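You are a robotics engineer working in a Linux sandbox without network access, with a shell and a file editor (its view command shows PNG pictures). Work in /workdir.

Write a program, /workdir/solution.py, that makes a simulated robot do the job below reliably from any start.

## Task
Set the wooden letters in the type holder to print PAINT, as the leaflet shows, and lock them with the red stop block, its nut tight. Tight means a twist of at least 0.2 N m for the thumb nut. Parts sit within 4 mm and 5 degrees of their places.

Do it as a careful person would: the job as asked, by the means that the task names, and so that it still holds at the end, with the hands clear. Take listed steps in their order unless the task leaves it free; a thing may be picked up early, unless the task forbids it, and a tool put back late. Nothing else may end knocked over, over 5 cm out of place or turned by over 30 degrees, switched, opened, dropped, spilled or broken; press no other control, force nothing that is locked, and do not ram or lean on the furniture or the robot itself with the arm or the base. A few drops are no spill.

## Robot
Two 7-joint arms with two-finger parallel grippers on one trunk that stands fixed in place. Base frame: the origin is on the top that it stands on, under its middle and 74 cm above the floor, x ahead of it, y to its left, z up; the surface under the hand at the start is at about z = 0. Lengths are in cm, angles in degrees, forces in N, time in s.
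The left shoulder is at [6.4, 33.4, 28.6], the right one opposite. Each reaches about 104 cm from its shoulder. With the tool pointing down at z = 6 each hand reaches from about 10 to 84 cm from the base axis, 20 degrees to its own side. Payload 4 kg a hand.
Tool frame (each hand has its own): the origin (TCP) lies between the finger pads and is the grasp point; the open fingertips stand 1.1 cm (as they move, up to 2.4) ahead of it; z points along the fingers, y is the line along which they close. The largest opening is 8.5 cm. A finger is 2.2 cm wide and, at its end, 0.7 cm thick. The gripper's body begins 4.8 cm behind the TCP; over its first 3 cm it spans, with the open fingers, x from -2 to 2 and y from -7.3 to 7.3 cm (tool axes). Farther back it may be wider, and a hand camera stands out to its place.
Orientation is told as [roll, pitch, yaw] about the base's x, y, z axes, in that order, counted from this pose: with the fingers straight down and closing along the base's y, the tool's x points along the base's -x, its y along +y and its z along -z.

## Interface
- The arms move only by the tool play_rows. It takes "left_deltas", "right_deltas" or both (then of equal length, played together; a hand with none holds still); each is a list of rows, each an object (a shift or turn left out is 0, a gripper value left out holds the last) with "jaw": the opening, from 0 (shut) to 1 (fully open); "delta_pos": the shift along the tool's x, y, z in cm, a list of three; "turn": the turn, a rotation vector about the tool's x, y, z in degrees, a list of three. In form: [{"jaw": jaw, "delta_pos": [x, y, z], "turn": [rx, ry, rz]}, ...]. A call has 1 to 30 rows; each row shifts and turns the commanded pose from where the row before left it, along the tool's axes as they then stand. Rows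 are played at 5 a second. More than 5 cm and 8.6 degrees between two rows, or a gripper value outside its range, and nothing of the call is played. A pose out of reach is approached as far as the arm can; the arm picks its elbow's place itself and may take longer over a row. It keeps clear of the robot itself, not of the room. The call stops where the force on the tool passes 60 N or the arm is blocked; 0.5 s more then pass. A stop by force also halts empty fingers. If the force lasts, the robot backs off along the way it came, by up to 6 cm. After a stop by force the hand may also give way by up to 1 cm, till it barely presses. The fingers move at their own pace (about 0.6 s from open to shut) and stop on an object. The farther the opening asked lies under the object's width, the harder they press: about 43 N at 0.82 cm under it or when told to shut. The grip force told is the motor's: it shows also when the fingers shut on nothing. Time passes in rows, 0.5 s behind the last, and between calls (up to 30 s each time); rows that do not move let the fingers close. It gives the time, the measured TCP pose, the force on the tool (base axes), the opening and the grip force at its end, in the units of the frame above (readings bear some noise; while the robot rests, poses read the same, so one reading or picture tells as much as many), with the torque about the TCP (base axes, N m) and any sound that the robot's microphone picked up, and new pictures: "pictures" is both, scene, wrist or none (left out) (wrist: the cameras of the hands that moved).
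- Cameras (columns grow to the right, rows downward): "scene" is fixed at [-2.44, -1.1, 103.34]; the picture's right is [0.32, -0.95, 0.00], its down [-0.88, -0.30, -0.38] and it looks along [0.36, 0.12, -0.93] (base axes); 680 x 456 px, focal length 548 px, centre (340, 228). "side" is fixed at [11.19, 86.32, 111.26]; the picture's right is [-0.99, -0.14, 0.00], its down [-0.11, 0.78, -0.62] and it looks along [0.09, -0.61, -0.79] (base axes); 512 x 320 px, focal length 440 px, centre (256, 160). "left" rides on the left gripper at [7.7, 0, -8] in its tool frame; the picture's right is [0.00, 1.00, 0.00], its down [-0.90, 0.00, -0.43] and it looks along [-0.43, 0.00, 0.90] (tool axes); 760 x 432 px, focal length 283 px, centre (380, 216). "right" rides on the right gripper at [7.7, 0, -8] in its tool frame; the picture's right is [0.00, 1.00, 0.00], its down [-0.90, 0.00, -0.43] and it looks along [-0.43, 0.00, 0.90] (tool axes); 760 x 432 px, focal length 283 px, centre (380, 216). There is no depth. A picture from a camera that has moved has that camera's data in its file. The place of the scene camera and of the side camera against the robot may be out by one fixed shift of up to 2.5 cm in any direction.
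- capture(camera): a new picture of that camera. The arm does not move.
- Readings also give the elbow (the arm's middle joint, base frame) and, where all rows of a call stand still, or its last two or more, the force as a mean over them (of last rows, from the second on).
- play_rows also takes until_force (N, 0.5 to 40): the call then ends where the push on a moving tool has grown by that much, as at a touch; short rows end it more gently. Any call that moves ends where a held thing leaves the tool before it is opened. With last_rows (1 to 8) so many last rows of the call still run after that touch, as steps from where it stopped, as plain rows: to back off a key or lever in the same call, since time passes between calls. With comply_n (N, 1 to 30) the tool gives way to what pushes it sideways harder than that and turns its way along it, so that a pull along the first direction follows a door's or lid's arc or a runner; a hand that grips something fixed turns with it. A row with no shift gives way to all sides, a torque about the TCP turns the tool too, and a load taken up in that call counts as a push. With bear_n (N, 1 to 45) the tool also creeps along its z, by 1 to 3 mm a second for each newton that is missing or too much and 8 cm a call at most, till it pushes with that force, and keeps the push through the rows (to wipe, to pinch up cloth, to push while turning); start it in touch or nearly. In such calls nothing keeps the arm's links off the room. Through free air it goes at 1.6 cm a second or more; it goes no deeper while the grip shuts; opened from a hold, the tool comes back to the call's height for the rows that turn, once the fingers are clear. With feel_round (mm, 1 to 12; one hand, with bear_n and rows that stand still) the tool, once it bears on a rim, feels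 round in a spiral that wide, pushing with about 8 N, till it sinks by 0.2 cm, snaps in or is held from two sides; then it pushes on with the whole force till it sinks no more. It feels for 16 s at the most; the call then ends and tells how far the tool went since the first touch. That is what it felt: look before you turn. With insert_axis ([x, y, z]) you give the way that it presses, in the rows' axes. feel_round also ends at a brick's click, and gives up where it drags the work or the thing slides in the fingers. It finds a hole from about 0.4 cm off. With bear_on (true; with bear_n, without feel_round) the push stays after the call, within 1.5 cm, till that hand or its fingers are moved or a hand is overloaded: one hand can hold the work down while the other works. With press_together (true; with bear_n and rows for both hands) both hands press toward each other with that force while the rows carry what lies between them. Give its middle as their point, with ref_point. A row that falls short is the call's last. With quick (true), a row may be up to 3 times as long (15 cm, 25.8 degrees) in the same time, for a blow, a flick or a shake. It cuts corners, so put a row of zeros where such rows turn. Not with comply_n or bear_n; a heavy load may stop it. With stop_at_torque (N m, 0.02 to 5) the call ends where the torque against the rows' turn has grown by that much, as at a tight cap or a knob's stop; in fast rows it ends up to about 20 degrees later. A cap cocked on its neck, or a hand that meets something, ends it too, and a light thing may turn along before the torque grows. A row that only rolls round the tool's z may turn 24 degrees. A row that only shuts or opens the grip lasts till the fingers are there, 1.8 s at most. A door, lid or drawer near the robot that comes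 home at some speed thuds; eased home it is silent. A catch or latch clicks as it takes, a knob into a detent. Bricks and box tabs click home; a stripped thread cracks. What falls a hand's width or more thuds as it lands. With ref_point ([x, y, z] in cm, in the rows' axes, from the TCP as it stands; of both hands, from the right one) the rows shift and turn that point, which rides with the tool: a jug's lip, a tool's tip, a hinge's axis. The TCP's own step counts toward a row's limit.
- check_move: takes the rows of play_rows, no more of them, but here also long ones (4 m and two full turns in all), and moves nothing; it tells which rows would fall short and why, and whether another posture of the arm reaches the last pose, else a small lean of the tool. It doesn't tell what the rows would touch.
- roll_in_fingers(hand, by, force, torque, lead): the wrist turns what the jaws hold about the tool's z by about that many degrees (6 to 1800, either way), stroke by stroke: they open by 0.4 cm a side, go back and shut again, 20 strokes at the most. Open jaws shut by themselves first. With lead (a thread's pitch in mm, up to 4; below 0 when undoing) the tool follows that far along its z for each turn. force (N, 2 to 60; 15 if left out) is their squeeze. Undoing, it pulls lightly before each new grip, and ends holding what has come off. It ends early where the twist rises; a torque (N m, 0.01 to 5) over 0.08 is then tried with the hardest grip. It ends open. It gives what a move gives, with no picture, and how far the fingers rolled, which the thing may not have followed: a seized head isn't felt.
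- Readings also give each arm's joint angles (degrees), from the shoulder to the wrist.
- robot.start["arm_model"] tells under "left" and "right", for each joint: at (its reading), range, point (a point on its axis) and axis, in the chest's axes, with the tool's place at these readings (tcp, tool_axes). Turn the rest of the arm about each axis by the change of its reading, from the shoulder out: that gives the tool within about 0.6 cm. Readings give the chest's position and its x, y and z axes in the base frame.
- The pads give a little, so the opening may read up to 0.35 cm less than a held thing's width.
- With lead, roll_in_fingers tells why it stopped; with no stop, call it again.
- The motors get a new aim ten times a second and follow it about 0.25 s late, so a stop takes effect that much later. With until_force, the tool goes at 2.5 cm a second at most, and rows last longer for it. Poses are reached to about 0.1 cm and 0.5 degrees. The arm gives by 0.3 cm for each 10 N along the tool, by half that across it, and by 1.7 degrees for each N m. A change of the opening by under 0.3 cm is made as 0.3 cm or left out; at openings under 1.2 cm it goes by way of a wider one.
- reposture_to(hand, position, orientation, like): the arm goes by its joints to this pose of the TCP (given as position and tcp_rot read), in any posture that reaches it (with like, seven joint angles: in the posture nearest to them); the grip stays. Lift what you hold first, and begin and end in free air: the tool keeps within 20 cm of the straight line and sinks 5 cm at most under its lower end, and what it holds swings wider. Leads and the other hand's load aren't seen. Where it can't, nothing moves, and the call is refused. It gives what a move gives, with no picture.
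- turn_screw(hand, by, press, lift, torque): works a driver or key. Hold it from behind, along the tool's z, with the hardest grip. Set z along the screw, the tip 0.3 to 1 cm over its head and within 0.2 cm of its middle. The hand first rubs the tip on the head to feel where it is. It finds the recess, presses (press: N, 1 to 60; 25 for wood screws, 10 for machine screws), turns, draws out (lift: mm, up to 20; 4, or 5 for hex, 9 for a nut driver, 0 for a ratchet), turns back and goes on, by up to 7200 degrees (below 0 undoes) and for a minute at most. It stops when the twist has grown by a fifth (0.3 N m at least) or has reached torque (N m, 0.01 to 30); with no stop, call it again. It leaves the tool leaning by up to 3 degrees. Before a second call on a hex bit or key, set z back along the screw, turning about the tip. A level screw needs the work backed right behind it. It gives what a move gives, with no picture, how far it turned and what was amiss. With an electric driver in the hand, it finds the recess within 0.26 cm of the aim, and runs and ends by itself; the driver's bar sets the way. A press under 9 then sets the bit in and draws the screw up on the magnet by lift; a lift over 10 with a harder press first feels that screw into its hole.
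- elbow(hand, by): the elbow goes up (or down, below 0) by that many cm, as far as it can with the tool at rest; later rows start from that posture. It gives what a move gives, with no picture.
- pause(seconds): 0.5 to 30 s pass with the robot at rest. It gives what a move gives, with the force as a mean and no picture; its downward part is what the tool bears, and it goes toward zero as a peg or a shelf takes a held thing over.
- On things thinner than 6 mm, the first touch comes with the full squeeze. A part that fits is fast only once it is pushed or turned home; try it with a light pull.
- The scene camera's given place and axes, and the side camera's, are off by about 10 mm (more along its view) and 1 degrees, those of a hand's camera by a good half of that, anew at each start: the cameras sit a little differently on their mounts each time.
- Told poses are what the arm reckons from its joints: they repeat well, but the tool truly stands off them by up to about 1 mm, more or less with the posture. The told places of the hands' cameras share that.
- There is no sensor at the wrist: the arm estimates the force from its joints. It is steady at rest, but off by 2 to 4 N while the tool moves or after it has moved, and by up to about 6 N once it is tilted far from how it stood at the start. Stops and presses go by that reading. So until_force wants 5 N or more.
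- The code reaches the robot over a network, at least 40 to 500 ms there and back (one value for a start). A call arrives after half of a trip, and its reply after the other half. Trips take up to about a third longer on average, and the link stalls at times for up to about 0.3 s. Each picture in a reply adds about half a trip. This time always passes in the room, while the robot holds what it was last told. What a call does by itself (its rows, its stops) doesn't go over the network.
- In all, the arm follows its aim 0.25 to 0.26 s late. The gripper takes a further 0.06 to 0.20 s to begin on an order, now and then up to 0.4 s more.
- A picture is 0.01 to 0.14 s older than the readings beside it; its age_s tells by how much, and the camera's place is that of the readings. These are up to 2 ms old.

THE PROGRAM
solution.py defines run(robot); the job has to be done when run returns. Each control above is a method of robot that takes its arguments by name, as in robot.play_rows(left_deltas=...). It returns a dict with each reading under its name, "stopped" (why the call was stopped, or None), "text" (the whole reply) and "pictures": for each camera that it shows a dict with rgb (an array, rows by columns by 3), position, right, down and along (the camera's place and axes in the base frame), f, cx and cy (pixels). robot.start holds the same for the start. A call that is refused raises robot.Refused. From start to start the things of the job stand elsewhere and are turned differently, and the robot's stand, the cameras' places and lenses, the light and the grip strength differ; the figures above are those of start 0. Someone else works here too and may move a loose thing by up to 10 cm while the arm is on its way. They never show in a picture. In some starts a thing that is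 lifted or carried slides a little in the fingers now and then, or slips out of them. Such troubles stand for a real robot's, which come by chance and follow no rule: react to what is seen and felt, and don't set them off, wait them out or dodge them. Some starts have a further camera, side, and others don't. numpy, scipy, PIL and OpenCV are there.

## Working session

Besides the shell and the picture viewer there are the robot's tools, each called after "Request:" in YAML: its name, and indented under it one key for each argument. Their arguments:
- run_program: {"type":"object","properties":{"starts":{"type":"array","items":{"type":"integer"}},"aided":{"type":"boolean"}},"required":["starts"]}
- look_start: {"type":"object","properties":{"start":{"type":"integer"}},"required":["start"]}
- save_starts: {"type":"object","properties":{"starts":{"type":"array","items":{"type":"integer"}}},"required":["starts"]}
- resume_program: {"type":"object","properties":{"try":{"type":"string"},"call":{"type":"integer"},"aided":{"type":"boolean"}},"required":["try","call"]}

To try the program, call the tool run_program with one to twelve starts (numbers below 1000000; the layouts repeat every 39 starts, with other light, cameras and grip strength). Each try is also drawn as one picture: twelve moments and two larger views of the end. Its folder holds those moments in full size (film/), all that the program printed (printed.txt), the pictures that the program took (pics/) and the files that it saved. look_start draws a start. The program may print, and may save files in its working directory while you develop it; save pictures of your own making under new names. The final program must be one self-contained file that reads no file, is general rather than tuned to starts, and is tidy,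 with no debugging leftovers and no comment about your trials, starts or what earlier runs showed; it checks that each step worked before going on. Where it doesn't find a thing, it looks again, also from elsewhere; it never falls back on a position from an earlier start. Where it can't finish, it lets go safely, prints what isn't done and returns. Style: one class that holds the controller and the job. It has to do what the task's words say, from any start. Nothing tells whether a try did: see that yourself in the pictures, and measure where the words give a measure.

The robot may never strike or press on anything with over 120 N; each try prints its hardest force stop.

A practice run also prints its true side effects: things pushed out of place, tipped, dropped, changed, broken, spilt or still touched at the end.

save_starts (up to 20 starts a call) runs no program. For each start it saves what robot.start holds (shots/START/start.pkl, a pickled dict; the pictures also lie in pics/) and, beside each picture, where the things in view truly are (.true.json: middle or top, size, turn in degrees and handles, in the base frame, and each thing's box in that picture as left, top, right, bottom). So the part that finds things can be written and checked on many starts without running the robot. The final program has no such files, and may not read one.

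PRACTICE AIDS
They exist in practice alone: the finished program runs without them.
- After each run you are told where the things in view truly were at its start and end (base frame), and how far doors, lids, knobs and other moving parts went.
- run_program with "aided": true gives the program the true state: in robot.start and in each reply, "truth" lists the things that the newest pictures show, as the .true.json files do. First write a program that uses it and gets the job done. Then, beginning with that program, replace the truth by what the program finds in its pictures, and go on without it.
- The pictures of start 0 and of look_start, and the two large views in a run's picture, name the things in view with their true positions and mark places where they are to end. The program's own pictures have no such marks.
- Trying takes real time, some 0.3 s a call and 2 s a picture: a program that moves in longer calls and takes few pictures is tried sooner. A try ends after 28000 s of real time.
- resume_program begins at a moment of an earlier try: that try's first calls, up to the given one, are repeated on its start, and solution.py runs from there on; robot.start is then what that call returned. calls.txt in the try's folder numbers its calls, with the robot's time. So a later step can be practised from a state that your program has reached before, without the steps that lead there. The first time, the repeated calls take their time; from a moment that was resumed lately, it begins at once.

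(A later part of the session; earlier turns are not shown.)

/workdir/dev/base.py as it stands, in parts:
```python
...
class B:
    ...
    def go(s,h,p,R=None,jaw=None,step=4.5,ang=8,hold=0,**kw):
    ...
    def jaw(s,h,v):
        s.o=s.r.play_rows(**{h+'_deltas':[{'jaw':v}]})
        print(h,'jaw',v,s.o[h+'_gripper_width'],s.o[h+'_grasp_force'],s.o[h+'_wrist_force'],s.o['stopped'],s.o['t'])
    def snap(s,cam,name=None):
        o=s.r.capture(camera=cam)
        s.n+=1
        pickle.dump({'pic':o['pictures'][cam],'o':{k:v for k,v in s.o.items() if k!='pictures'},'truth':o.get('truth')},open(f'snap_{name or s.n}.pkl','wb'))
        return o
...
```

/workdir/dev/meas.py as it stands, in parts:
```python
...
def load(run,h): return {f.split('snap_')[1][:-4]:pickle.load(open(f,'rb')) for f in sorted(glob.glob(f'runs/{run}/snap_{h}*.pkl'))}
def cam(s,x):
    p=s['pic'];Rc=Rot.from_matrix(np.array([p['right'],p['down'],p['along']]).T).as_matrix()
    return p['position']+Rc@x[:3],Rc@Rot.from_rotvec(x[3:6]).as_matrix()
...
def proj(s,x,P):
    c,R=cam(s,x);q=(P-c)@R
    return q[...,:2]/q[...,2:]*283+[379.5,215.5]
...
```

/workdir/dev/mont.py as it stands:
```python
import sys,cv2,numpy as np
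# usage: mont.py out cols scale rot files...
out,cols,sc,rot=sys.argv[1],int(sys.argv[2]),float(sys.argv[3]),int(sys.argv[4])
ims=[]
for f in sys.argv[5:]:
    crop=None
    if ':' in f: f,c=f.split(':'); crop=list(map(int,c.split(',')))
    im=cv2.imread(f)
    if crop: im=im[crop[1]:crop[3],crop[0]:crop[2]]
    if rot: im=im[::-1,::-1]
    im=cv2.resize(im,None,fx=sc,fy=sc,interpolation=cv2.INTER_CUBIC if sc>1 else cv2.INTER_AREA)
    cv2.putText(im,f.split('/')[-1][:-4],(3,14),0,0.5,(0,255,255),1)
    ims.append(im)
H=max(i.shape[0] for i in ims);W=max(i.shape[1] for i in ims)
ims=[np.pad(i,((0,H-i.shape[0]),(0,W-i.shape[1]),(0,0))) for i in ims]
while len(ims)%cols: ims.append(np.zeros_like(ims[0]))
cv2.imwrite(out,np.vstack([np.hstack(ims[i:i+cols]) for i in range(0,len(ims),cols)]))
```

View /workdir/tmp/a.png

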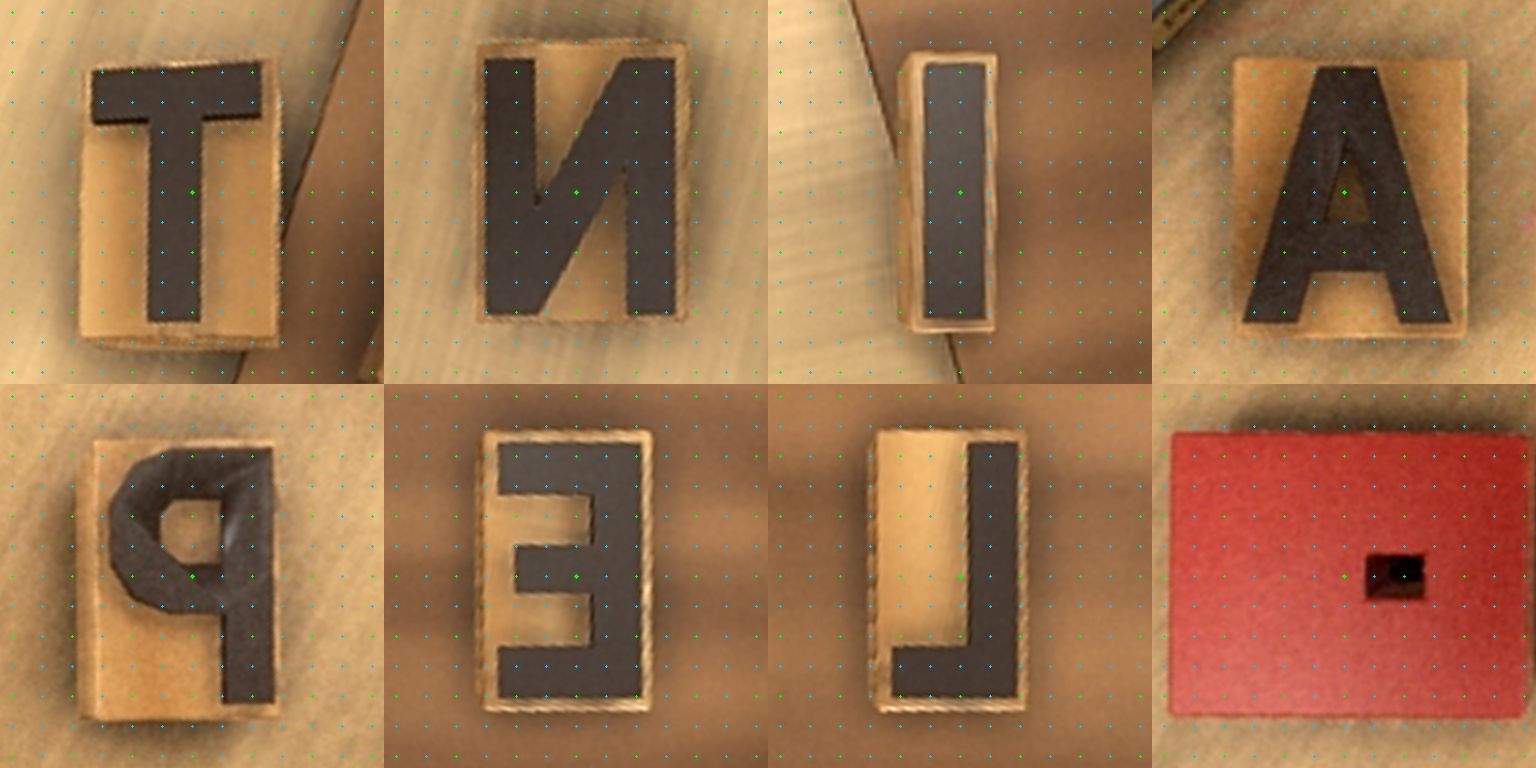

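```bash
cd /workdir; cat > dev/shapefit.py <<'E'
import sys;sys.path.insert(0,'dev')
from meas import *
from scipy.ndimage import gaussian_filter1d
X=pickle.load(open('tmp/cal32.pkl','rb'))
V=[('l32',s) for s in load('004_start32','left').values()]+[('r32',s) for s in load('004_start32','right').values()]
V+=[('r0',pickle.load(open(f'runs/003_start0/snap_{i}.pkl','rb'))) for i in (6,7,8,9,10,11,12,13)]
D={'l32':X['left'],'r32':X['right'],'r0':np.array([0.4183,-0.1371,-0.9899,0.0037,0.0031,-0.0056])}
D['holder']=np.array([12.2,3.6,1.8,.6,2.45,11.0])
D['stop']=np.array([3,2.4,1.8,.3,1.3,.38])
D['body']=np.array([2.4,2.0,2.3])
G={'t':[(-1.45,2.15),(-1.45,1.3),(-.45,1.3),(-.45,-2.15),(.45,-2.15),(.45,1.3),(1.45,1.3),(1.45,2.15)],
'n':[(-1.6,2.15),(-1.6,-2.15),(-.7,-2.15),(.75,.45),(.75,-2.15),(1.6,-2.15),(1.6,2.15),(.7,2.15),(-.75,-.45),(-.75,2.15)],
'i':[(-.5,2.15),(-.5,-2.15),(.5,-2.15),(.5,2.15)],
'a':[(-.48,2.15),(-1.75,-2.15),(-.85,-2.15),(-.58,-1.25),(.58,-1.25),(.85,-2.15),(1.75,-2.15),(.48,2.15)],
'p':[(1.35,2.15),(-.3,2.15),(-.95,1.8),(-1.35,1.15),(-1.35,.4),(-.95,-.25),(-.3,-.6),(.5,-.6),(.5,-2.15),(1.35,-2.15)],
'e':[(-1.2,2.15),(-1.2,1.3),(.35,1.3),(.35,.4),(-.95,.4),(-.95,-.4),(.35,-.4),(.35,-1.3),(-1.2,-1.3),(-1.2,-2.15),(1.2,-2.15),(1.2,2.15)],
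'l':[(.2,2.15),(.2,-1.3),(-1.05,-1.3),(-1.05,-2.15),(1.05,-2.15),(1.05,2.15)]}
W=dict(t=3.4,n=3.7,i=1.5,a=4,p=3.2,e=2.9,l=2.6)
for c in G: D['g'+c]=np.array(G[c],float).ravel(); D['w'+c]=np.array([W[c]/2])
N={'type holder':'holder','stop block':'stop',**{f'letter {c} block':c for c in G}}
OBS=[]
for vi,(k,s) in enumerate(V):
    D[f'v{vi}']=np.zeros(6)
    for t in s['truth']:
        if t['name'] in N:
            key=f"P{N[t['name']]}{t['centre']}"
            D.setdefault(key,np.array([*t['centre'][:2],np.radians(t['yaw'])]+([.3,0,0] if t['tilt'] else [])))
            if np.linalg.norm(s['pic']['position']-t['centre'])<30: OBS.append((vi,N[t['name']],key,t['foot_top_z'][0]))
def prism(poly,z0,z1,kind,ref):
    E=[];poly=np.array(poly,float);n=len(poly)
    for i in range(n):
        a,b=poly[i],poly[(i+1)%n];d=b-a;nn=np.array([d[1],-d[0],0])/np.hypot(*d)
        E.append((np.r_[a,z1],np.r_[b,z1],nn,kind,'top'));E.append((np.r_[a,z0],np.r_[b,z0],nn,kind,'bot'))
        if kind!='dark':E.append((np.r_[a,z0],np.r_[a,z1],nn,kind,'vert'))
    return E
def rc(a,b): return [(-a,-b),(a,-b),(a,b),(-a,b)]
def model(m,D):
    if m=='holder':
        l,w,h,f,wi,e=D['holder']
        E=prism([(-l,-w),(l,-w),(l,-wi),(-e,-wi),(-e,wi),(l,wi),(l,w),(-l,w)],f,h,'any',0)
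        E=[x for i,x in enumerate(E) if x[4]=='top' or (x[4]=='bot' and i//3 in(2,3,4))]
        E+=[x for x in prism(rc(l,w),0,h,'any',0) if x[4]!='top']+[(np.array([l,-wi,f]),np.array([l,wi,f]),np.array([1.,0,0]),'any','top')]
        return E,[((-l,-w,0),(l,w,f)),((-l,-w,0),(l,-wi,h)),((-l,wi,0),(l,w,h)),((-l,-w,0),(-e,w,h))]
    if m=='stop':
        a,b,h,x0,x1,y=D['stop']
        return prism(rc(a,b),0,h,'any',0)+[x for x in prism([(x0,-y),(x1,-y),(x1,y),(x0,y)],0,h,'any',0) if x[4]=='top'],[((-a,-b,0),(a,b,h))]
    b,h,H=D['body'];a=D['w'+m][0]
    return prism(rc(a,b),0,h,'any',0)+prism(D['g'+m].reshape(-1,2),h,H,'dark',0),[((-a,-b,0),(a,b,h))]
def pose(p,z):
    if len(p)==3: return Rot.from_rotvec([0,0,p[2]]).as_matrix(),np.array([p[0],p[1],z])
    return Rot.from_euler('xyz',[p[4],p[5],p[2]]).as_matrix(),np.array([p[0],p[1],p[3]])
def match(D,rad):
    C=[]
    for vi,m,key,z in OBS:
        k,s=V[vi];x=D[k]+D[f'v{vi}'];R,t=pose(D[key],z);c=R.T@(cam(s,x)[0]-t);E,Bx=model(m,D);im=s['pic']['rgb'].astype(np.float32);out=[]
        for ei,(a,b,nn,kind,wh) in enumerate(E):
            front=nn@(c-a)>0
            if kind=='dark' and front==(wh=='top'): continue
            if len(m)==1 and kind=='any' and wh=='top' and not (nn@(c-a)>.15*c[2]): continue
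            uv=proj(s,x,np.array([a,b])@R.T+t);L=np.linalg.norm(uv[1]-uv[0])
            if L<7 or L>3000: continue
            n=int(max(1,L//12));tt=(uv[1]-uv[0])/L;nr=np.array([tt[1],-tt[0]])
            if (proj(s,x,(a+.1*nn)@R.T+t)-uv[0])@nr<0: nr=-nr
            for f in (np.arange(n)+.5)/n:
                P=a+(b-a)*f;hid=False
                for lo,hi in Bx:
                    t1=(np.array(lo)+.02-P)/(c-P);t2=(np.array(hi)-.02-P)/(c-P)
                    if max(np.minimum(t1,t2).max(),0)<np.maximum(t1,t2).min(): hid=True
                u=proj(s,x,R@P+t)
                if hid or not(8<u[0]<752 and 8<u[1]<400) or (u[1]>250 and not 310<u[0]<440): continue
                o=np.arange(-rad-2,rad+2.01,.25);al=np.linspace(-1,1,7)*min(5,L/2-2.5)
                q=(u+o[:,None,None]*nr+al[None,:,None]*tt)
                pr=np.stack([map_coordinates(im[...,ch],[q[...,1],q[...,0]],order=1).mean(1) for ch in range(3)],-1)
                g=gaussian_filter1d(pr,2.5,axis=0,order=1)*4
                g=g@[.7,.3,0] if kind=='dark' else np.linalg.norm(g,axis=1)/1.5
                pk=[i for i in range(6,len(o)-6) if g[i]>=g[i-1] and g[i]>g[i+1] and g[i]>2]
                if not pk: continue
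                i=max(pk,key=lambda i:g[i]*np.exp(-(o[i]/rad)**2));d=o[i]+.25*.5*(g[i-1]-g[i+1])/(g[i-1]-2*g[i]+g[i+1])
                out.append((ei,f,*(u+d*nr),*nr,min(1,g[i]/12)))
        if out: C.append((vi,m,key,z,np.array(out)))
    return C
def res1(c,D):
    vi,m,key,z,o=c;k,s=V[vi];R,t=pose(D[key],z);E,_=model(m,D)
    A=np.array([e[0] for e in E])[o[:,0].astype(int)];Bb=np.array([e[1] for e in E])[o[:,0].astype(int)]
    u=proj(s,D[k]+D[f'v{vi}'],(A+(Bb-A)*o[:,1:2])@R.T+t)
    return ((u-o[:,2:4])*o[:,4:6]).sum(1)
D0={k:v.copy() for k,v in D.items()}
idx={};n=0
for k in D: idx[k]=np.arange(n,n+len(D[k]));n+=len(D[k])
for it,rad in enumerate([8,6,5,4,3,3,2,2,1.5,1.5,1.5]):
    C=match(D,rad)
    for inner in range(2):
        H=np.zeros((n,n));g=np.zeros(n);rr=[]
        for c in C:
            m=c[1];ks=[V[c[0]][0],f'v{c[0]}',c[2]]+([m] if len(m)>1 else ['body','w'+m,'g'+m])
            r=res1(c,D);J=[];rr.append(r)
            for k in ks:
                for j in range(len(D[k])):
                    D[k][j]+=1e-4;J.append((res1(c,D)-r)/1e-4);D[k][j]-=1e-4
            J=np.array(J).T;w=c[4][:,6]/(1+(r/(rad/4))**2)/.5**2;ii=np.concatenate([idx[k] for k in ks])
            H[np.ix_(ii,ii)]+=J.T@(J*w[:,None]);g[ii]+=J.T@(w*r)
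        for k in D:
            sg=np.array([.03]*3+[.001]*3) if k[0]=='v' else np.array([.04,.04,.007,.3,.2,.2][:len(D[k])])*(1 if len(D[k])==3 else 5) if k[0]=='P' else np.ones(len(D[k]))*(1 if k in('l32','r32','r0') else .003 if it<2 else .1)
            H[idx[k],idx[k]]+=1/sg**2;g[idx[k]]+=(D[k]-D0[k])/sg**2
        dx=-np.linalg.solve(H,g)
        for k in D: D[k]=D[k]+dx[idx[k]]
    print(rad,np.median(abs(np.concatenate(rr))),len(np.concatenate(rr)))
np.set_printoptions(suppress=True,linewidth=200)
for k in D:
    if k[0] not in 'vP': print(k,np.round(D[k],3 if k[0]!='g' else 2).tolist())
print(np.std([D[k] for k in D if k[0]=='v'],0))
for k in D:
    if k[0]=='P': print(k,np.round(D[k]-D0[k],3))
pickle.dump(D,open('tmp/shape.pkl','wb'))
E
time python3 dev/shapefit.py
```

```text
8 0.480664418993764 6487
6 0.38297181914053297 6487
5 0.2984614282238822 6486
4 0.28499481041405855 6452
3 0.2671549115630409 6440
3 0.26317960409072894 6438
2 0.24350887020445655 6430
2 0.231274447453226 6443
1.5 0.21833516431629002 6427
1.5 0.21304874750599367 6438
1.5 0.20978126700591254 6447
l32 [0.376, 0.304, -0.819, 0.007, 0.001, -0.004]
r32 [-0.167, 0.38, 0.101, 0.004, 0.001, 0.005]
r0 [0.454, 0.007, -0.912, 0.009, 0.005, -0.004]
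holder [12.16, 3.573, 1.656, 0.739, 2.46, 11.019]
stop [2.982, 2.385, 1.68, 0.299, 1.296, 0.377]
body [2.393, 1.918, 2.251]
gt [-1.45, 2.15, -1.46, 1.3, -0.46, 1.3, -0.46, -2.14, 0.39, -2.14, 0.4, 1.3, 1.41, 1.3, 1.41, 2.15]
wt [1.688]
gn [-1.6, 2.13, -1.59, -2.16, -0.7, -2.16, 0.77, 0.43, 0.78, -2.15, 1.59, -2.15, 1.58, 2.14, 0.7, 2.14, -0.77, -0.46, -0.78, 2.13]
wn [1.801]
gi [-0.52, 2.14, -0.53, -2.15, 0.47, -2.16, 0.47, 2.14]
wi [0.74]
ga [-0.5, 2.14, -1.76, -2.14, -0.9, -2.13, -0.63, -1.28, 0.6, -1.28, 0.87, -2.14, 1.74, -2.15, 0.48, 2.14]
wa [2.006]
gp [1.37, 2.12, -0.3, 2.12, -1.01, 1.83, -1.31, 1.18, -1.32, 0.36, -1.04, -0.3, -0.31, -0.62, 0.58, -0.6, 0.59, -2.15, 1.37, -2.15]
wp [1.566]
ge [-1.2, 2.15, -1.2, 1.29, 0.37, 1.3, 0.37, 0.44, -0.91, 0.43, -0.91, -0.38, 0.38, -0.37, 0.38, -1.29, -1.2, -1.29, -1.2, -2.14, 1.19, -2.14, 1.18, 2.16]
we [1.451]
gl [0.25, 2.13, 0.25, -1.3, -1.05, -1.3, -1.05, -2.16, 1.04, -2.16, 1.04, 2.13]
wl [1.311]
[0.02048183 0.02571813 0.01410283 0.00060383 0.00047524 0.00037491]
Pholder[32.6, -11.3, 1.7] [0.023 0.072 0.001]
Pt[44.8, 23.2, 1.5] [-0.09   0.043 -0.005  0.033 -0.045 -0.135]
Pn[44.0, 6.7, 1.2] [-0.003  0.064 -0.002]
Pi[35.0, 32.6, 1.8] [ 0.028  0.009 -0.002]
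Pa[24.4, -7.6, 1.2] [0.013 0.011 0.   ]
Pp[45.6, -10.9, 1.2] [-0.002  0.026  0.004]
Pstop[43.5, -2.5, 0.9] [-0.    -0.    -0.009]
Pe[38.3, 23.4, 1.8] [ 0.055  0.036 -0.003]
Pl[29.7, 18.6, 1.8] [ 0.073  0.039 -0.003]
Pholder[33.9, -6.2, 1.7] [ 0.027  0.021 -0.003]
Pholder[34.5, 4.6, 1.7] [-0.042  0.024  0.002]
Pt[46.1, 42.5, 1.5] [0. 0. 0. 0. 0. 0.]
Pn[15.4, 38.0, 1.2] [0. 0. 0.]
Pi[39.0, 23.8, 1.8] [-0.009  0.046 -0.002]
Pa[51.1, 33.9, 1.2] [0. 0. 0.]
Pp[20.9, 19.9, 1.2] [0.004 0.015 0.001]
Pstop[35.2, -31.1, 1.5] [-0.017 -0.016  0.   ]
Pl[30.5, 28.9, 1.8] [0. 0. 0.]
Pe[39.4, 33.1, 1.8] [0. 0. 0.]
real	1m49.747s
user	1m49.602s
sys	0m0.258s
```

```bash
cd /workdir; cat dev/base.py - > solution.py <<'E'
def run(robot):
    b=B(robot);h='right'
    def tr(n):
        o=robot.capture(camera='scene');o2=robot.capture(camera=h)
        t=[t for t in o['truth']+o2['truth'] if t['name']==n][0];print(t);return t
    def fine(p,R):
        for i in range(3): b.go(h,p,R,hold=1)
    b.go('left',[35,38,30],[0,0,0])
    b.go(h,[35,-15,25],[0,0,0])
    b.o=robot.reposture_to(hand=h,position=[25,-12,8],orientation=[0,0,76],like=[50,25,0,120,0,35,-170]);print(b.o['text'])
    for i in range(3):
        b.o=robot.play_rows(right_deltas=[{'delta_pos':[0,0,0]}]);print(b.o['right_position'],b.o['right_tcp_rot'],b.o['right_wrist_force'],b.o['right_joint angles'])
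    for i in range(6):
        b.o=robot.play_rows(right_deltas=[{'delta_pos':[0,0.02,0]}]);print('small',b.o['right_position'],b.o['right_tcp_rot'],b.o['right_wrist_force'])
    for j in (1,.75,.565,.3,0):
        b.go(h,[25,-12,3],[0,0,76],jaw=j,hold=3)
        b.snap(h,f'jaw{j}')
        b.go(h,[25,-12,.6],[0,0,76],step=.1,until_force=6)
        b.go(h,[25,-12,3],[0,0,76])
    b.go(h,[25,-12,10],[0,0,76])
    b.go(h,[35.18,-31.12,10],[0,0,75],jaw=.75)
    t=tr('stop block')
    fine([35.18,-31.12,0.6+1.2+2.15],[0,0,75]);b.snap(h,'stop_pre')
    b.jaw(h,.48);b.snap(h,'stop_grip')
    b.go(h,[35.18,-31.12,10],[0,0,75])
    a=np.radians(-103.9);ex=np.array([np.cos(a),np.sin(a),0]);c=np.array([34.46,4.62,0]);Z=np.array([0,0,1.])
    b.go(h,c+7.85*ex+10*Z,[0,0,76.1],hold=2);b.snap(h,'stop_high')
    fine(c+7.85*ex+7.3*Z,[0,0,76.1]);b.snap(h,'stop_hover');tr('stop block');tr('type holder')
    b.go(h,c+7.85*ex+3.7*Z,[0,0,76.1],step=.2,until_force=6);print(b.o['text']);b.snap(h,'stop_in');tr('stop block')
E
```

```text
(no output)
```

Request:
run_program:
  starts: [0]
  aided: true

```text
start 0: the program ran to its end; ended at 79 s after 57 calls; force stops 0; side effects: type stop is still touched; picture: runs/005_start0/film.png
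truly, at the start (base frame, cm): type holder middle [34.5, 4.6, 1.7], turned -104.0 degrees; letter t block middle [46.1, 42.5, 1.5], turned -28.0 degrees; letter n block middle [15.4, 38.0, 1.2], turned -170.0 degrees; letter i block middle [39.0, 23.8, 1.8], turned 49.0 degrees; letter a block middle [51.1, 33.9, 1.2], turned -105.0 degrees; letter p block middle [20.9, 19.9, 1.2], turned -178.0 degrees; stop block middle [35.2, -31.1, 1.5], turned -105.0 degrees; thumb nut middle [44.1, -15.4, 0.7], turned -163.0 degrees; poster type leaflet middle [58.9, 4.9, 13.3], turned -89.0 degrees; letter e block middle [39.4, 33.1, 1.8], turned -93.0 degrees; letter board middle [35.0, 31.5, 0.3], turned -90.0 degrees; letter l block middle [30.5, 28.9, 1.8], turned -92.0 degrees; stop block board middle [34.3, -24.7, 0.3], turned -81.0 degrees; purple painting shirt middle [37.0, 74.1, 0.6], its own corners (two of the hem, then the upper outer ends) [[20.3, 51.0, 0.8], [53.6, 51.0, 0.3], [62.1, 85.5, 0.3], [11.8, 85.5, 0.8]], the middle of its top edge [37.0, 94.4, 0.6], 100% lying open
truly, at the end (base frame, cm): type holder middle [34.5, 4.6, 1.7], turned -104.0 degrees; letter t block middle [46.1, 42.5, 1.5], turned -28.0 degrees; letter n block middle [15.4, 38.0, 1.2], turned -170.0 degrees; letter i block middle [39.0, 23.8, 1.8], turned 49.0 degrees; letter a block middle [51.1, 33.9, 1.2], turned -105.0 degrees; letter p block middle [20.9, 19.9, 1.2], turned -178.0 degrees; stop block middle [32.6, -3.0, 1.8], turned -104.0 degrees; thumb nut middle [44.1, -15.4, 0.7], turned -163.0 degrees; stop block board middle [34.3, -24.7, 0.3], turned -81.0 degrees; poster type leaflet middle [58.9, 4.9, 13.3], turned -89.0 degrees; letter e block middle [39.4,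 33.1, 1.8], turned -93.0 degrees; letter l block middle [30.5, 28.9, 1.8], turned -92.0 degrees; letter board middle [35.0, 31.5, 0.3], turned -90.0 degrees
1, 15.9, -104.0] 64.0
right jaw 0.48 4.8 34.2 [0.8, 1.2, -1.8] None 65.4
right -> [ 35.18 -31.12  10.  ] [ 0.  0. 75.] got [35.17, -31.11, 10.04] [0.2, -0.2, 75.0] [-0.7, 0.8, 0.4] 4.8 [6.5, 19.0, 4.0, 131.4, -3.1, 29.7, -104.9] 66.7
right -> [32.57 -3.   10.  ] [ 0.   0.  76.1] got [32.5, -2.96, 9.86] [-0.3, -0.1, 76.2] [-0.6, -0.8, 0.9] 4.8 [50.3, 28.9, 2.4, 112.6, -1.5, 38.3, -150.8] 69.2
right -> [32.57 -3.    7.3 ] [ 0.   0.  76.1] got [32.64, -3.04, 7.28] [0.1, 0.2, 76.2] [0.1, 1.2, 0.6] 4.8 [49.8, 32.2, 2.3, 113.5, -2.2, 34.6, -149.9] 70.6
right -> [32.57 -3.    7.3 ] [ 0.   0.  76.1] got [32.57, -2.96, 7.34] [0.1, 0.2, 76.2] [1.4, 1.6, 2.2] 4.8 [50.0, 32.1, 2.3, 113.4, -2.2, 34.7, -150.0] 71.7
right -> [32.57 -3.    7.3 ] [ 0.   0.  76.1] got [32.61, -3.06, 7.3] [0.1, 0.2, 75.7] [0.3, 1.3, -0.4] 4.8 [50.0, 32.1, 2.5, 113.5, -2.3, 34.6, -150.3] 72.8
{'name': 'stop block', 'centre': [32.6, -3.1, 4.9], 'size': [6.0, 4.8, 1.8], 'yaw': -104.0, 'tilt': 0, 'foot_top_z': [3.9, 5.8]}
{'name': 'type holder', 'centre': [34.5, 4.6, 1.7], 'size': [24.4, 7.2, 3.4], 'yaw': -104.0, 'tilt': 0, 'foot_top_z': [0.0, 3.4]}
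STOP stopped in row 18 (right hand): the force on the tool changed by as much as was asked; the commanded pose now lies on the row's line, as far along as the tool got
right -> [32.57 -3.    3.7 ] [ 0.   0.  76.1] got [32.61, -3.0, 4.26] [-0.3, -0.2, 76.2] [0.6, 1.5, 2.7] 4.8 [50.2, 35.8, 2.5, 115.1, -2.6, 28.9, -149.6] 78.5
t: 78.5
left_position: [35.08, 37.97, 29.98]
left_tcp_rot: [0.1, -0.1, 0.0]
left_wrist_force: [3.3, 1.2, 0.1]
left_wrist_torque: [-0.09, 0.26, -0.05]
left_gripper_width: 8.53
left_grasp_force: 0.1
left_joint angles: [56.4, -4.8, 62.9, 110.1, 4.5, 71.9, -174.9]
left_elbow: [5.11, 35.9, 70.61]
right_position: [32.61, -3.0, 4.26]
right_tcp_rot: [-0.3, -0.2, 76.2]
right_wrist_force: [0.6, 1.5, 2.7]
right_wrist_torque: [-0.14, 0.24, 0.06]
right_gripper_width: 4.8
right_grasp_force: 34.1
right_joint angles: [50.2, 35.8, 2.5, 115.1, -2.6, 28.9, -149.6]
right_elbow: [22.19, -14.39, 62.72]
right joints allow a turn about the tool's z of: [90.0, -360.0]
chest position: [-0.01, -0.0, 28.59]
chest axes: [[1.0, 0.0, 0.0], [0.0, 1.0, 0.0], [0.0, 0.0, 1.0]]
stopped in row 18 (right hand): the force on the tool changed by as much as was asked; the commanded pose now lies on the row's line, as far along as the tool got
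{'name': 'stop block', 'centre': [32.6, -3.0, 1.8], 'size': [6.0, 4.8, 1.8], 'yaw': -104.0, 'tilt': 0, 'foot_top_z': [0.9, 2.7]}
```

```bash
cd /workdir; grep -v '^left_\|^chest' runs/005_start0/printed.txt | sed -n 3,52p | sed 's/\[[^]]*\] \([0-9.]*\)$/ \1/' | cut -c1-170; cd runs/005_start0; python3 - <<'E'
import pickle,cv2,glob
for f in glob.glob('snap_*.pkl'): cv2.imwrite(f[:-4]+'.png',pickle.load(open(f,'rb'))['pic']['rgb'][:,:,::-1])
E
python3 ../../dev/mont.py ../../tmp/a.png 2 1 1 snap_jaw0.3.png snap_stop_pre.png snap_stop_hover.png snap_stop_in.png
```

```text
t: 18.5
right_position: [25.01, -12.05, 7.98]
right_tcp_rot: [0.1, 0.0, 76.1]
right_wrist_force: [1.1, 0.8, 1.3]
right_wrist_torque: [0.12, 0.47, -0.21]
right_gripper_width: 8.53
right_grasp_force: 0.1
right_joint angles: [46.1, 21.8, -1.6, 134.4, 1.4, 23.9, -152.8]
right_elbow: [17.2, -22.08, 67.69]
[25.01, -12.05, 7.98] [0.1, 0.0, 76.1] [1.1, 0.8, 1.3] [46.1, 21.8, -1.6, 134.4, 1.4, 23.9, -152.8]
[25.01, -12.05, 7.98] [0.1, 0.0, 76.1] [1.1, 0.8, 1.3] [46.1, 21.8, -1.6, 134.4, 1.4, 23.9, -152.8]
[25.01, -12.05, 7.98] [0.1, 0.0, 76.1] [1.1, 0.8, 1.3] [46.1, 21.8, -1.6, 134.4, 1.4, 23.9, -152.8]
small [25.01, -12.05, 7.98] [0.1, 0.0, 76.1] [1.1, 0.8, 1.3]
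small [24.97, -11.95, 7.97] [0.0, 0.0, 76.1] [-0.9, 1.4, 0.9]
small [24.97, -11.96, 7.96] [0.1, 0.0, 76.1] [-0.9, 1.4, 0.9]
small [24.97, -11.96, 7.97] [0.1, 0.0, 76.1] [-0.9, 1.4, 0.9]
small [24.87, -12.0, 7.94] [0.1, 0.0, 76.1] [1.5, 0.9, 0.9]
small [24.88, -12.0, 7.94] [0.1, 0.0, 76.1] [1.5, 0.8, 0.9]
right -> [ 25. -12.   3.] [ 0.  0. 76.] got [24.99, -12.01, 3.06] [0.1, 0.0, 76.1] [1.1, 0.1, 0.3] 8.53  28.2
STOP stopped in row 23 (right hand): the force on the tool changed by as much as was asked; the commanded pose now lies on the row's line, as far along as the tool got
right -> [ 25.  -12.    0.6] [ 0.  0. 76.] got [25.05, -11.95, 1.09] [0.0, 0.0, 76.1] [0.4, -0.4, 1.5] 8.53  33.8
right -> [ 25. -12.   3.] [ 0.  0. 76.] got [24.99, -12.0, 2.98] [0.0, -0.1, 76.1] [1.5, 1.4, -1.2] 8.53  34.6
right -> [ 25. -12.   3.] [ 0.  0. 76.] got [24.99, -12.0, 2.96] [0.0, 0.0, 75.6] [0.0, 2.2, -0.6] 6.4  36.1
STOP stopped in row 14 (right hand): the force on the tool changed by as much as was asked; the commanded pose now lies on the row's line, as far along as the tool got
right -> [ 25.  -12.    0.6] [ 0.  0. 76.] got [24.98, -12.02, 1.8] [0.0, 0.0, 76.1] [1.5, -0.2, 2.0] 6.43  39.9
right -> [ 25. -12.   3.] [ 0.  0. 76.] got [24.99, -12.03, 2.94] [0.0, -0.1, 76.1] [-0.8, -0.1, -1.0] 6.4  40.8
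right -> [ 25. -12.   3.] [ 0.  0. 76.] got [24.99, -11.99, 3.08] [0.0, 0.0, 76.1] [0.4, 1.0, 0.4] 4.8  42.3
STOP stopped in row 12 (right hand): the force on the tool changed by as much as was asked; the commanded pose now lies on the row's line, as far along as the tool got
right -> [ 25.  -12.    0.6] [ 0.  0. 76.] got [25.03, -11.95, 2.12] [-0.1, 0.2, 75.7] [0.3, -0.6, 2.1] 4.84  45.8
right -> [ 25. -12.   3.] [ 0.  0. 76.] got [24.98, -12.1, 2.99] [-0.1, 0.2, 76.2] [-0.6, 0.4, -1.1] 4.8  46.6
right -> [ 25. -12.   3.] [ 0.  0. 76.] got [24.99, -11.95, 2.98] [0.2, -0.2, 75.7] [1.2, 0.1, 0.8] 2.52  48.2
STOP stopped in row 9 (right hand): the force on the tool changed by as much as was asked; the commanded pose now lies on the row's line, as far along as the tool got
right -> [ 25.  -12.    0.6] [ 0.  0. 76.] got [25.02, -11.92, 2.42] [0.2, -0.2, 75.7] [-1.3, 0.3, 3.7] 2.52  50.9
right -> [ 25. -12.   3.] [ 0.  0. 76.] got [24.92, -12.01, 2.95] [-0.1, 0.2, 76.2] [0.4, 1.0, -1.1] 2.52  51.8
right -> [ 25. -12.   3.] [ 0.  0. 76.] got [25.03, -12.0, 3.04] [-0.1, 0.2, 76.2] [0.3, 0.1, -0.1] 0.0  53.3
STOP stopped in row 8 (right hand): the force on the tool changed by as much as was asked; the commanded pose now lies on the row's line, as far along as the tool got
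right -> [ 25.  -12.    0.6] [ 0.  0. 76.] got [25.08, -11.96, 2.39] [0.1, -0.2, 76.2] [1.1, -0.2, 1.5] 0.0  56.0
right -> [ 25. -12.   3.] [ 0.  0. 76.] got [24.92, -11.99, 3.04] [-0.1, 0.2, 75.7] [0.7, 1.7, -0.2] 0.0  56.9
right -> [ 25. -12.  10.] [ 0.  0. 76.] got [25.0, -12.09, 9.99] [0.0, -0.4, 76.1] [0.6, 1.3, -1.6] 0.0  58.0
right -> [ 35.18 -31.12  10.  ] [ 0.  0. 75.] got [35.2, -31.18, 10.07] [0.0, 0.1, 75.0] [-0.2, -0.4, -1.1] 6.43  59.8
{'name': 'stop block', 'centre': [35.2, -31.1, 1.5], 'size': [6.0, 4.8, 1.8], 'yaw': -105.0, 'tilt': 0, 'foot_top_z': [0.6, 2.4]}
right -> [ 35.18 -31.12   3.95] [ 0.  0. 75.] got [35.17, -31.03, 3.95] [-0.1, 0.2, 75.0] [-0.8, 0.2, 1.7] 6.43  61.8
right -> [ 35.18 -31.12   3.95] [ 0.  0. 75.] got [35.18, -31.14, 3.95] [-0.1, 0.2, 75.0] [0.4, 1.6, 1.6] 6.43  62.9
right -> [ 35.18 -31.12   3.95] [ 0.  0. 75.] got [35.18, -31.16, 3.94] [0.2, -0.2, 75.0] [1.3, 0.5, -2.0] 6.43  64.0
right jaw 0.48 4.8 34.2 [0.8, 1.2, -1.8] None 65.4
right -> [ 35.18 -31.12  10.  ] [ 0.  0. 75.] got [35.17, -31.11, 10.04] [0.2, -0.2, 75.0] [-0.7, 0.8, 0.4] 4.8  66.7
right -> [32.57 -3.   10.  ] [ 0.   0.  76.1] got [32.5, -2.96, 9.86] [-0.3, -0.1, 76.2] [-0.6, -0.8, 0.9] 4.8  69.2
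right -> [32.57 -3.    7.3 ] [ 0.   0.  76.1] got [32.64, -3.04, 7.28] [0.1, 0.2, 76.2] [0.1, 1.2, 0.6] 4.8  70.6
right -> [32.57 -3.    7.3 ] [ 0.   0.  76.1] got [32.57, -2.96, 7.34] [0.1, 0.2, 76.2] [1.4, 1.6, 2.2] 4.8  71.7
right -> [32.57 -3.    7.3 ] [ 0.   0.  76.1] got [32.61, -3.06, 7.3] [0.1, 0.2, 75.7] [0.3, 1.3, -0.4] 4.8  72.8
```

View /workdir/tmp/a.png

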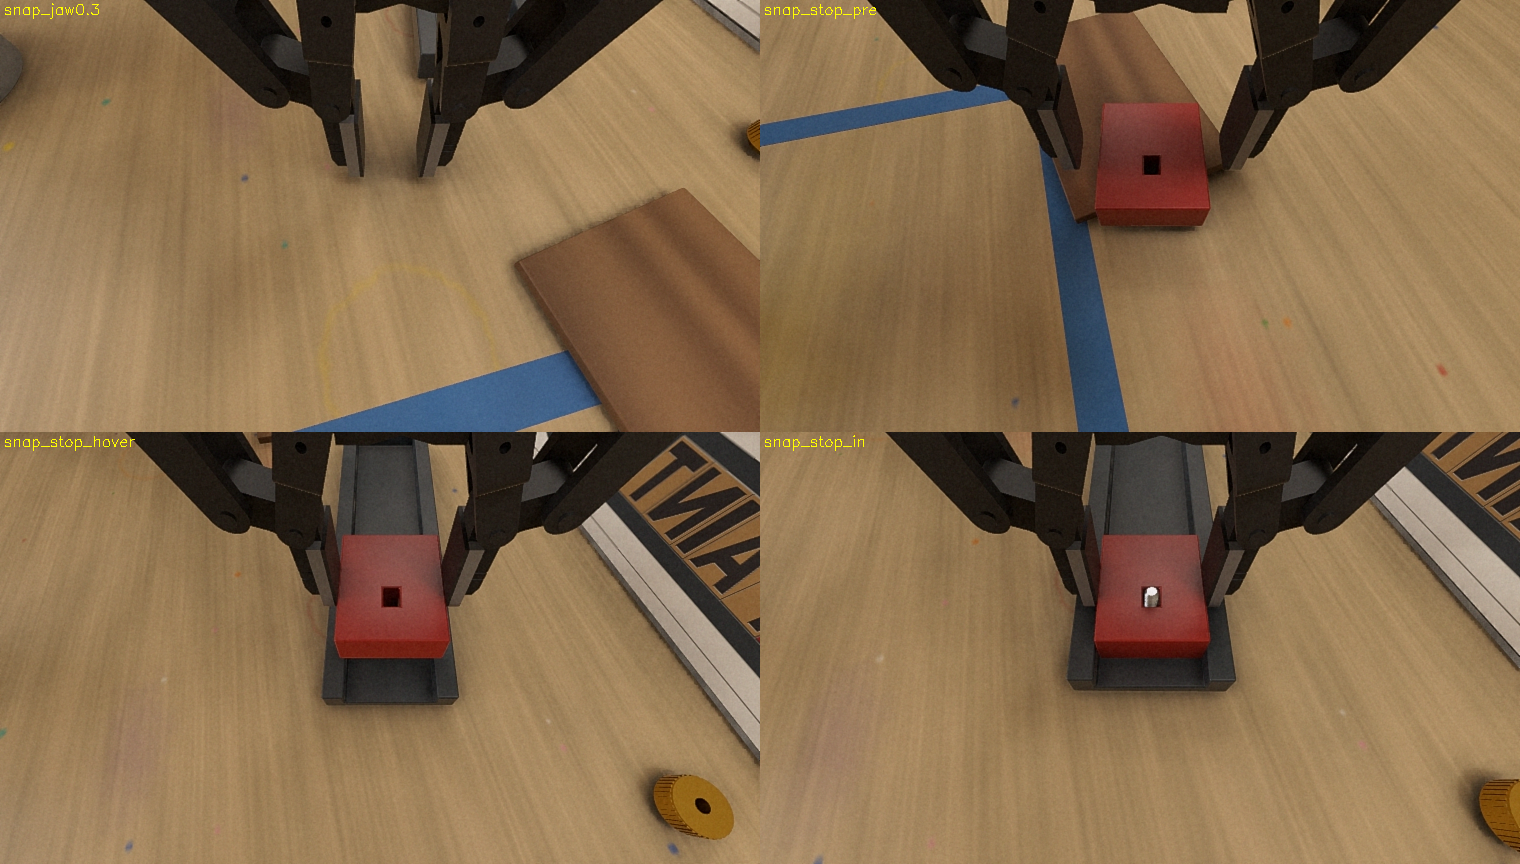

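```bash
cd /workdir; python3 - <<'E'
import sys;sys.path.insert(0,'dev')
from meas import *
D=pickle.load(open('tmp/shape.pkl','rb'))
S=load('004_start32','right')
V=[(D['r0'],pickle.load(open(f'runs/003_start0/snap_{i}.pkl','rb'))) for i in (6,7,8,9,11,13)]+[(D['r32'],S[k]) for k in S if 'nut' in k]+[(D['r0'],pickle.load(open('runs/005_start0/snap_stop_hover.pkl','rb')))]
def zoom(s,x,c,curves,half=30,k=5):
    u=proj(s,x,np.array(c));M=np.array([[k,0,-k*(u[0]-half)],[0,k,-k*(u[1]-half)]])
    im=cv2.warpAffine(np.clip(s['pic']['rgb'][:,:,::-1]*1.3,0,255).astype(np.uint8),M,(2*half*k,2*half*k),flags=cv2.INTER_CUBIC)
    for P,col in curves:
        for q in (proj(s,x,P)-u+half)*k: cv2.circle(im,tuple(np.round(q).astype(int)),1,col,-1)
    return im
a=np.linspace(0,2*np.pi,24,endpoint=False);circ=lambda c,r,z:np.c_[c[0]+r*np.cos(a),c[1]+r*np.sin(a),a*0+z]
ims=[]
for x,s in V[:4]+V[-1:]:
    y=np.radians(-103.9);c=np.array([34.46,4.62])+8.6*np.array([np.cos(y),np.sin(y)])
    ims.append(zoom(s,x,[*c,2],[(circ(c,.3,.8)[::2],(0,255,0)),(circ(c,.3,3.4)[::2],(0,0,255))]))
for x,s in [V[i] for i in(1,2,3,4,5,6,7,8,9,9)]:
    t=[t for t in s['truth'] if 'nut' in t['name']][0];c=t['centre'];z=t['foot_top_z'][0]
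    ims.append(zoom(s,x,c,[(circ(c,1.3,z+1.4),(0,255,0)),(circ(c,.3,z+1.4)[::2],(0,255,0)),(circ(c,1.3,z),(0,0,255))],50,3))
cv2.imwrite('tmp/a.png',np.vstack([np.hstack(ims[i:i+5]) for i in(0,5,10)]))
E
tail -5 runs/005_start0/calls.txt
cat dev/base.py - > solution.py <<'E'
def run(robot):
    b=B(robot);h='right'
    b.o=robot.pause(seconds=.5)
    def tr(n):
        o=robot.capture(camera='scene');o2=robot.capture(camera=h)
        for t in o['truth']+o2['truth']:
            if t['name'] in n: print(t)
        return [t for t in o['truth']+o2['truth'] if t['name']==n[0]][0]
    def rel(d,n=1,**k):
        b.o=robot.play_rows(right_deltas=[{'delta_pos':d}]*n,**k);print(d,n,b.o['right_position'],b.o['right_wrist_force'],b.o['stopped'])
    rel([0,0,.1]);rel([0,0,.1]);rel([0,0,.1]);rel([0,0,-.4])
    b.jaw(h,.68);tr(['stop block'])
    rel([0,0,-3],2)
    b.go(h,[44.1,-15.4,8],[0,0,60],jaw=.5)
    t=tr(['thumb nut']);c=t['centre']
    b.go(h,[c[0],c[1],6],[0,0,60]);t=tr(['thumb nut']);c=t['centre']
    b.go(h,[c[0],c[1],5],[0,0,60])
    b.go(h,[c[0],c[1],2.85],[0,0,60]);b.snap(h,'nut_pre')
    b.jaw(h,.22);b.snap(h,'nut_grip')
    rel([0,0,-3],2)
    a=np.radians(-103.9);ex=np.array([np.cos(a),np.sin(a),0]);c=np.array([34.46,4.62,0]);Z=np.array([0,0,1.])
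    b.go(h,c+8.6*ex+8*Z,[0,0,76.1],hold=1)
    b.go(h,c+8.6*ex+6.8*Z,[0,0,76.1],hold=1);b.snap(h,'nut_hover');tr(['thumb nut']);print(c+8.6*ex)
    b.o=robot.pause(seconds=.5)
    rel([0,0,.1],15,until_force=6);tr(['thumb nut'])
    for i in range(4):
        b.o=robot.roll_in_fingers(hand=h,by=1800,force=15,torque=.3,lead=1.0);print({k:v for k,v in b.o.items() if k[:4] not in('left','ches','text','trut')});print(b.o['text'].split('\n')[-3:]);tr(['thumb nut','type holder'])
E
```

```text
53 74.0 s capture
54 78.5 s play_rows
55 78.7 s capture
56 79.0 s capture
57 79.2 s capture
```

View /workdir/tmp/a.png

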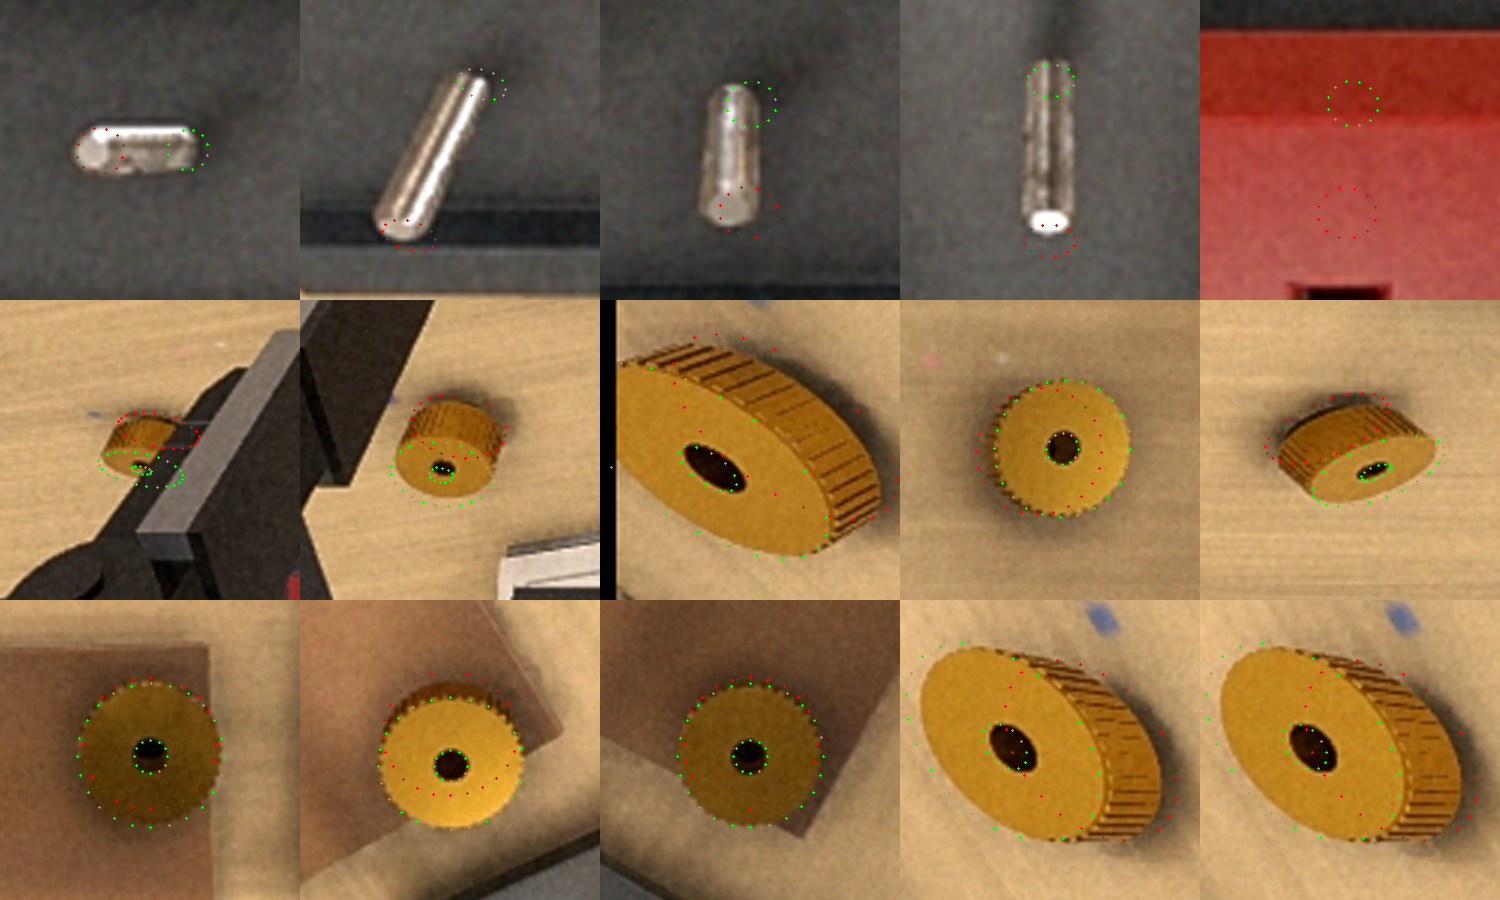

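```bash
cd /workdir; sed -i 's/8\.6\*ex/8.75*ex/g' solution.py
```

```text
(no output)
```

Request:
resume_program:
  try: "005_start0"
  call: 54
  aided: true

```text
start 0: the program ran to its end; ended at 302 s after 42 calls; force stops 0; side effects: none; picture: runs/006_start0/film.png
truly, at the start (base frame, cm): type holder middle [34.5, 4.6, 1.7], turned -104.0 degrees; letter t block middle [46.1, 42.5, 1.5], turned -28.0 degrees; letter n block middle [15.4, 38.0, 1.2], turned -170.0 degrees; letter i block middle [39.0, 23.8, 1.8], turned 49.0 degrees; letter a block middle [51.1, 33.9, 1.2], turned -105.0 degrees; letter p block middle [20.9, 19.9, 1.2], turned -178.0 degrees; stop block middle [35.2, -31.1, 1.5], turned -105.0 degrees; thumb nut middle [44.1, -15.4, 0.7], turned -163.0 degrees; poster type leaflet middle [58.9, 4.9, 13.3], turned -89.0 degrees; letter e block middle [39.4, 33.1, 1.8], turned -93.0 degrees; letter board middle [35.0, 31.5, 0.3], turned -90.0 degrees; letter l block middle [30.5, 28.9, 1.8], turned -92.0 degrees; stop block board middle [34.3, -24.7, 0.3], turned -81.0 degrees; purple painting shirt middle [37.0, 74.1, 0.6], its own corners (two of the hem, then the upper outer ends) [[20.3, 51.0, 0.8], [53.6, 51.0, 0.3], [62.1, 85.5, 0.3], [11.8, 85.5, 0.8]], the middle of its top edge [37.0, 94.4, 0.6], 100% lying open
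truly, at the end (base frame, cm): type holder middle [34.4, 4.6, 1.7], turned -104.0 degrees; letter t block middle [46.1, 42.5, 1.5], turned -28.0 degrees; letter n block middle [15.4, 38.0, 1.2], turned -170.0 degrees; letter i block middle [39.0, 23.8, 1.8], turned 49.0 degrees; letter a block middle [51.1, 33.9, 1.2], turned -105.0 degrees; letter p block middle [20.9, 19.9, 1.2], turned -178.0 degrees; stop block middle [32.5, -3.0, 1.8], turned -104.0 degrees; thumb nut middle [32.3, -3.9, 3.4], turned -138.0 degrees; stop block board middle [34.3, -24.7, 0.3], turned -81.0 degrees; poster type leaflet middle [58.9, 4.9, 13.3], turned -89.0 degrees; letter e block middle [39.4, 33.1, 1.8], turned -93.0 degrees; letter l block middle [30.5, 28.9, 1.8], turned -92.0 degrees; letter board middle [35.0, 31.5, 0.3], turned -90.0 degrees
op_z': [2.8, 4.2]}
{'name': 'type holder', 'centre': [34.5, 4.6, 1.7], 'size': [24.4, 7.2, 3.4], 'yaw': -104.0, 'tilt': 0, 'foot_top_z': [0.0, 3.4]}
{'name': 'thumb nut', 'centre': [32.3, -3.9, 3.5], 'size': [2.6, 2.6, 1.4], 'yaw': -39.0, 'tilt': 0, 'foot_top_z': [2.8, 4.2]}
{'stopped': 'the twist at the wrist rose to the torque asked for', 't': 288.9, 'right_position': [32.25, -3.92, 5.46], 'right_tcp_rot': [-0.5, -1.0, 148.9], 'right_wrist_force': [0.5, 2.4, 0.3], 'right_mean force': [0.54, 2.68, 0.39], 'right_wrist_torque': [-0.36, 0.25, 0.11], 'right_gripper_width': 3.8, 'right_grasp_force': 0.1, 'right_joint angles': [55.4, 33.8, 11.7, 116.7, -14.9, 30.7, -63.8], 'right_elbow': [19.81, -14.0, 63.48], 'fingers rolled': 450.0, 'strokes': 5, 'pictures': {}}
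['fingers rolled: 450.0', 'strokes: 5', 'stopped: the twist at the wrist rose to the torque asked for']
{'name': 'type holder', 'centre': [34.4, 4.6, 1.7], 'size': [24.4, 7.2, 3.4], 'yaw': -104.0, 'tilt': 0, 'foot_top_z': [0.0, 3.4]}
{'name': 'thumb nut', 'centre': [32.3, -3.9, 3.4], 'size': [2.6, 2.6, 1.4], 'yaw': -136.0, 'tilt': 0, 'foot_top_z': [2.7, 4.1]}
{'name': 'type holder', 'centre': [34.4, 4.6, 1.7], 'size': [24.4, 7.2, 3.4], 'yaw': -104.0, 'tilt': 0, 'foot_top_z': [0.0, 3.4]}
{'name': 'thumb nut', 'centre': [32.3, -3.9, 3.4], 'size': [2.6, 2.6, 1.4], 'yaw': -136.0, 'tilt': 0, 'foot_top_z': [2.7, 4.1]}
{'stopped': 'the twist at the wrist rose to the torque asked for', 't': 301.0, 'right_position': [32.26, -3.91, 5.45], 'right_tcp_rot': [-0.3, -1.0, 147.2], 'right_wrist_force': [1.5, 1.7, -1.4], 'right_mean force': [1.43, 1.73, -1.35], 'right_wrist_torque': [-0.3, 0.34, 0.13], 'right_gripper_width': 3.8, 'right_grasp_force': 0.1, 'right_joint angles': [55.8, 33.9, 12.3, 116.5, -15.4, 31.1, -65.1], 'right_elbow': [19.71, -13.8, 63.4], 'fingers rolled': 1.0, 'strokes': 2, 'pictures': {}}
['fingers rolled: 1.0', 'strokes: 2', 'stopped: the twist at the wrist rose to the torque asked for']
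{'name': 'type holder', 'centre': [34.4, 4.6, 1.7], 'size': [24.4, 7.2, 3.4], 'yaw': -104.0, 'tilt': 0, 'foot_top_z': [0.0, 3.4]}
{'name': 'thumb nut', 'centre': [32.3, -3.9, 3.4], 'size': [2.6, 2.6, 1.4], 'yaw': -138.0, 'tilt': 0, 'foot_top_z': [2.7, 4.1]}
{'name': 'type holder', 'centre': [34.4, 4.6, 1.7], 'size': [24.4, 7.2, 3.4], 'yaw': -104.0, 'tilt': 0, 'foot_top_z': [0.0, 3.4]}
{'name': 'thumb nut', 'centre': [32.3, -3.9, 3.4], 'size': [2.6, 2.6, 1.4], 'yaw': -138.0, 'tilt': 0, 'foot_top_z': [2.7, 4.1]}
```

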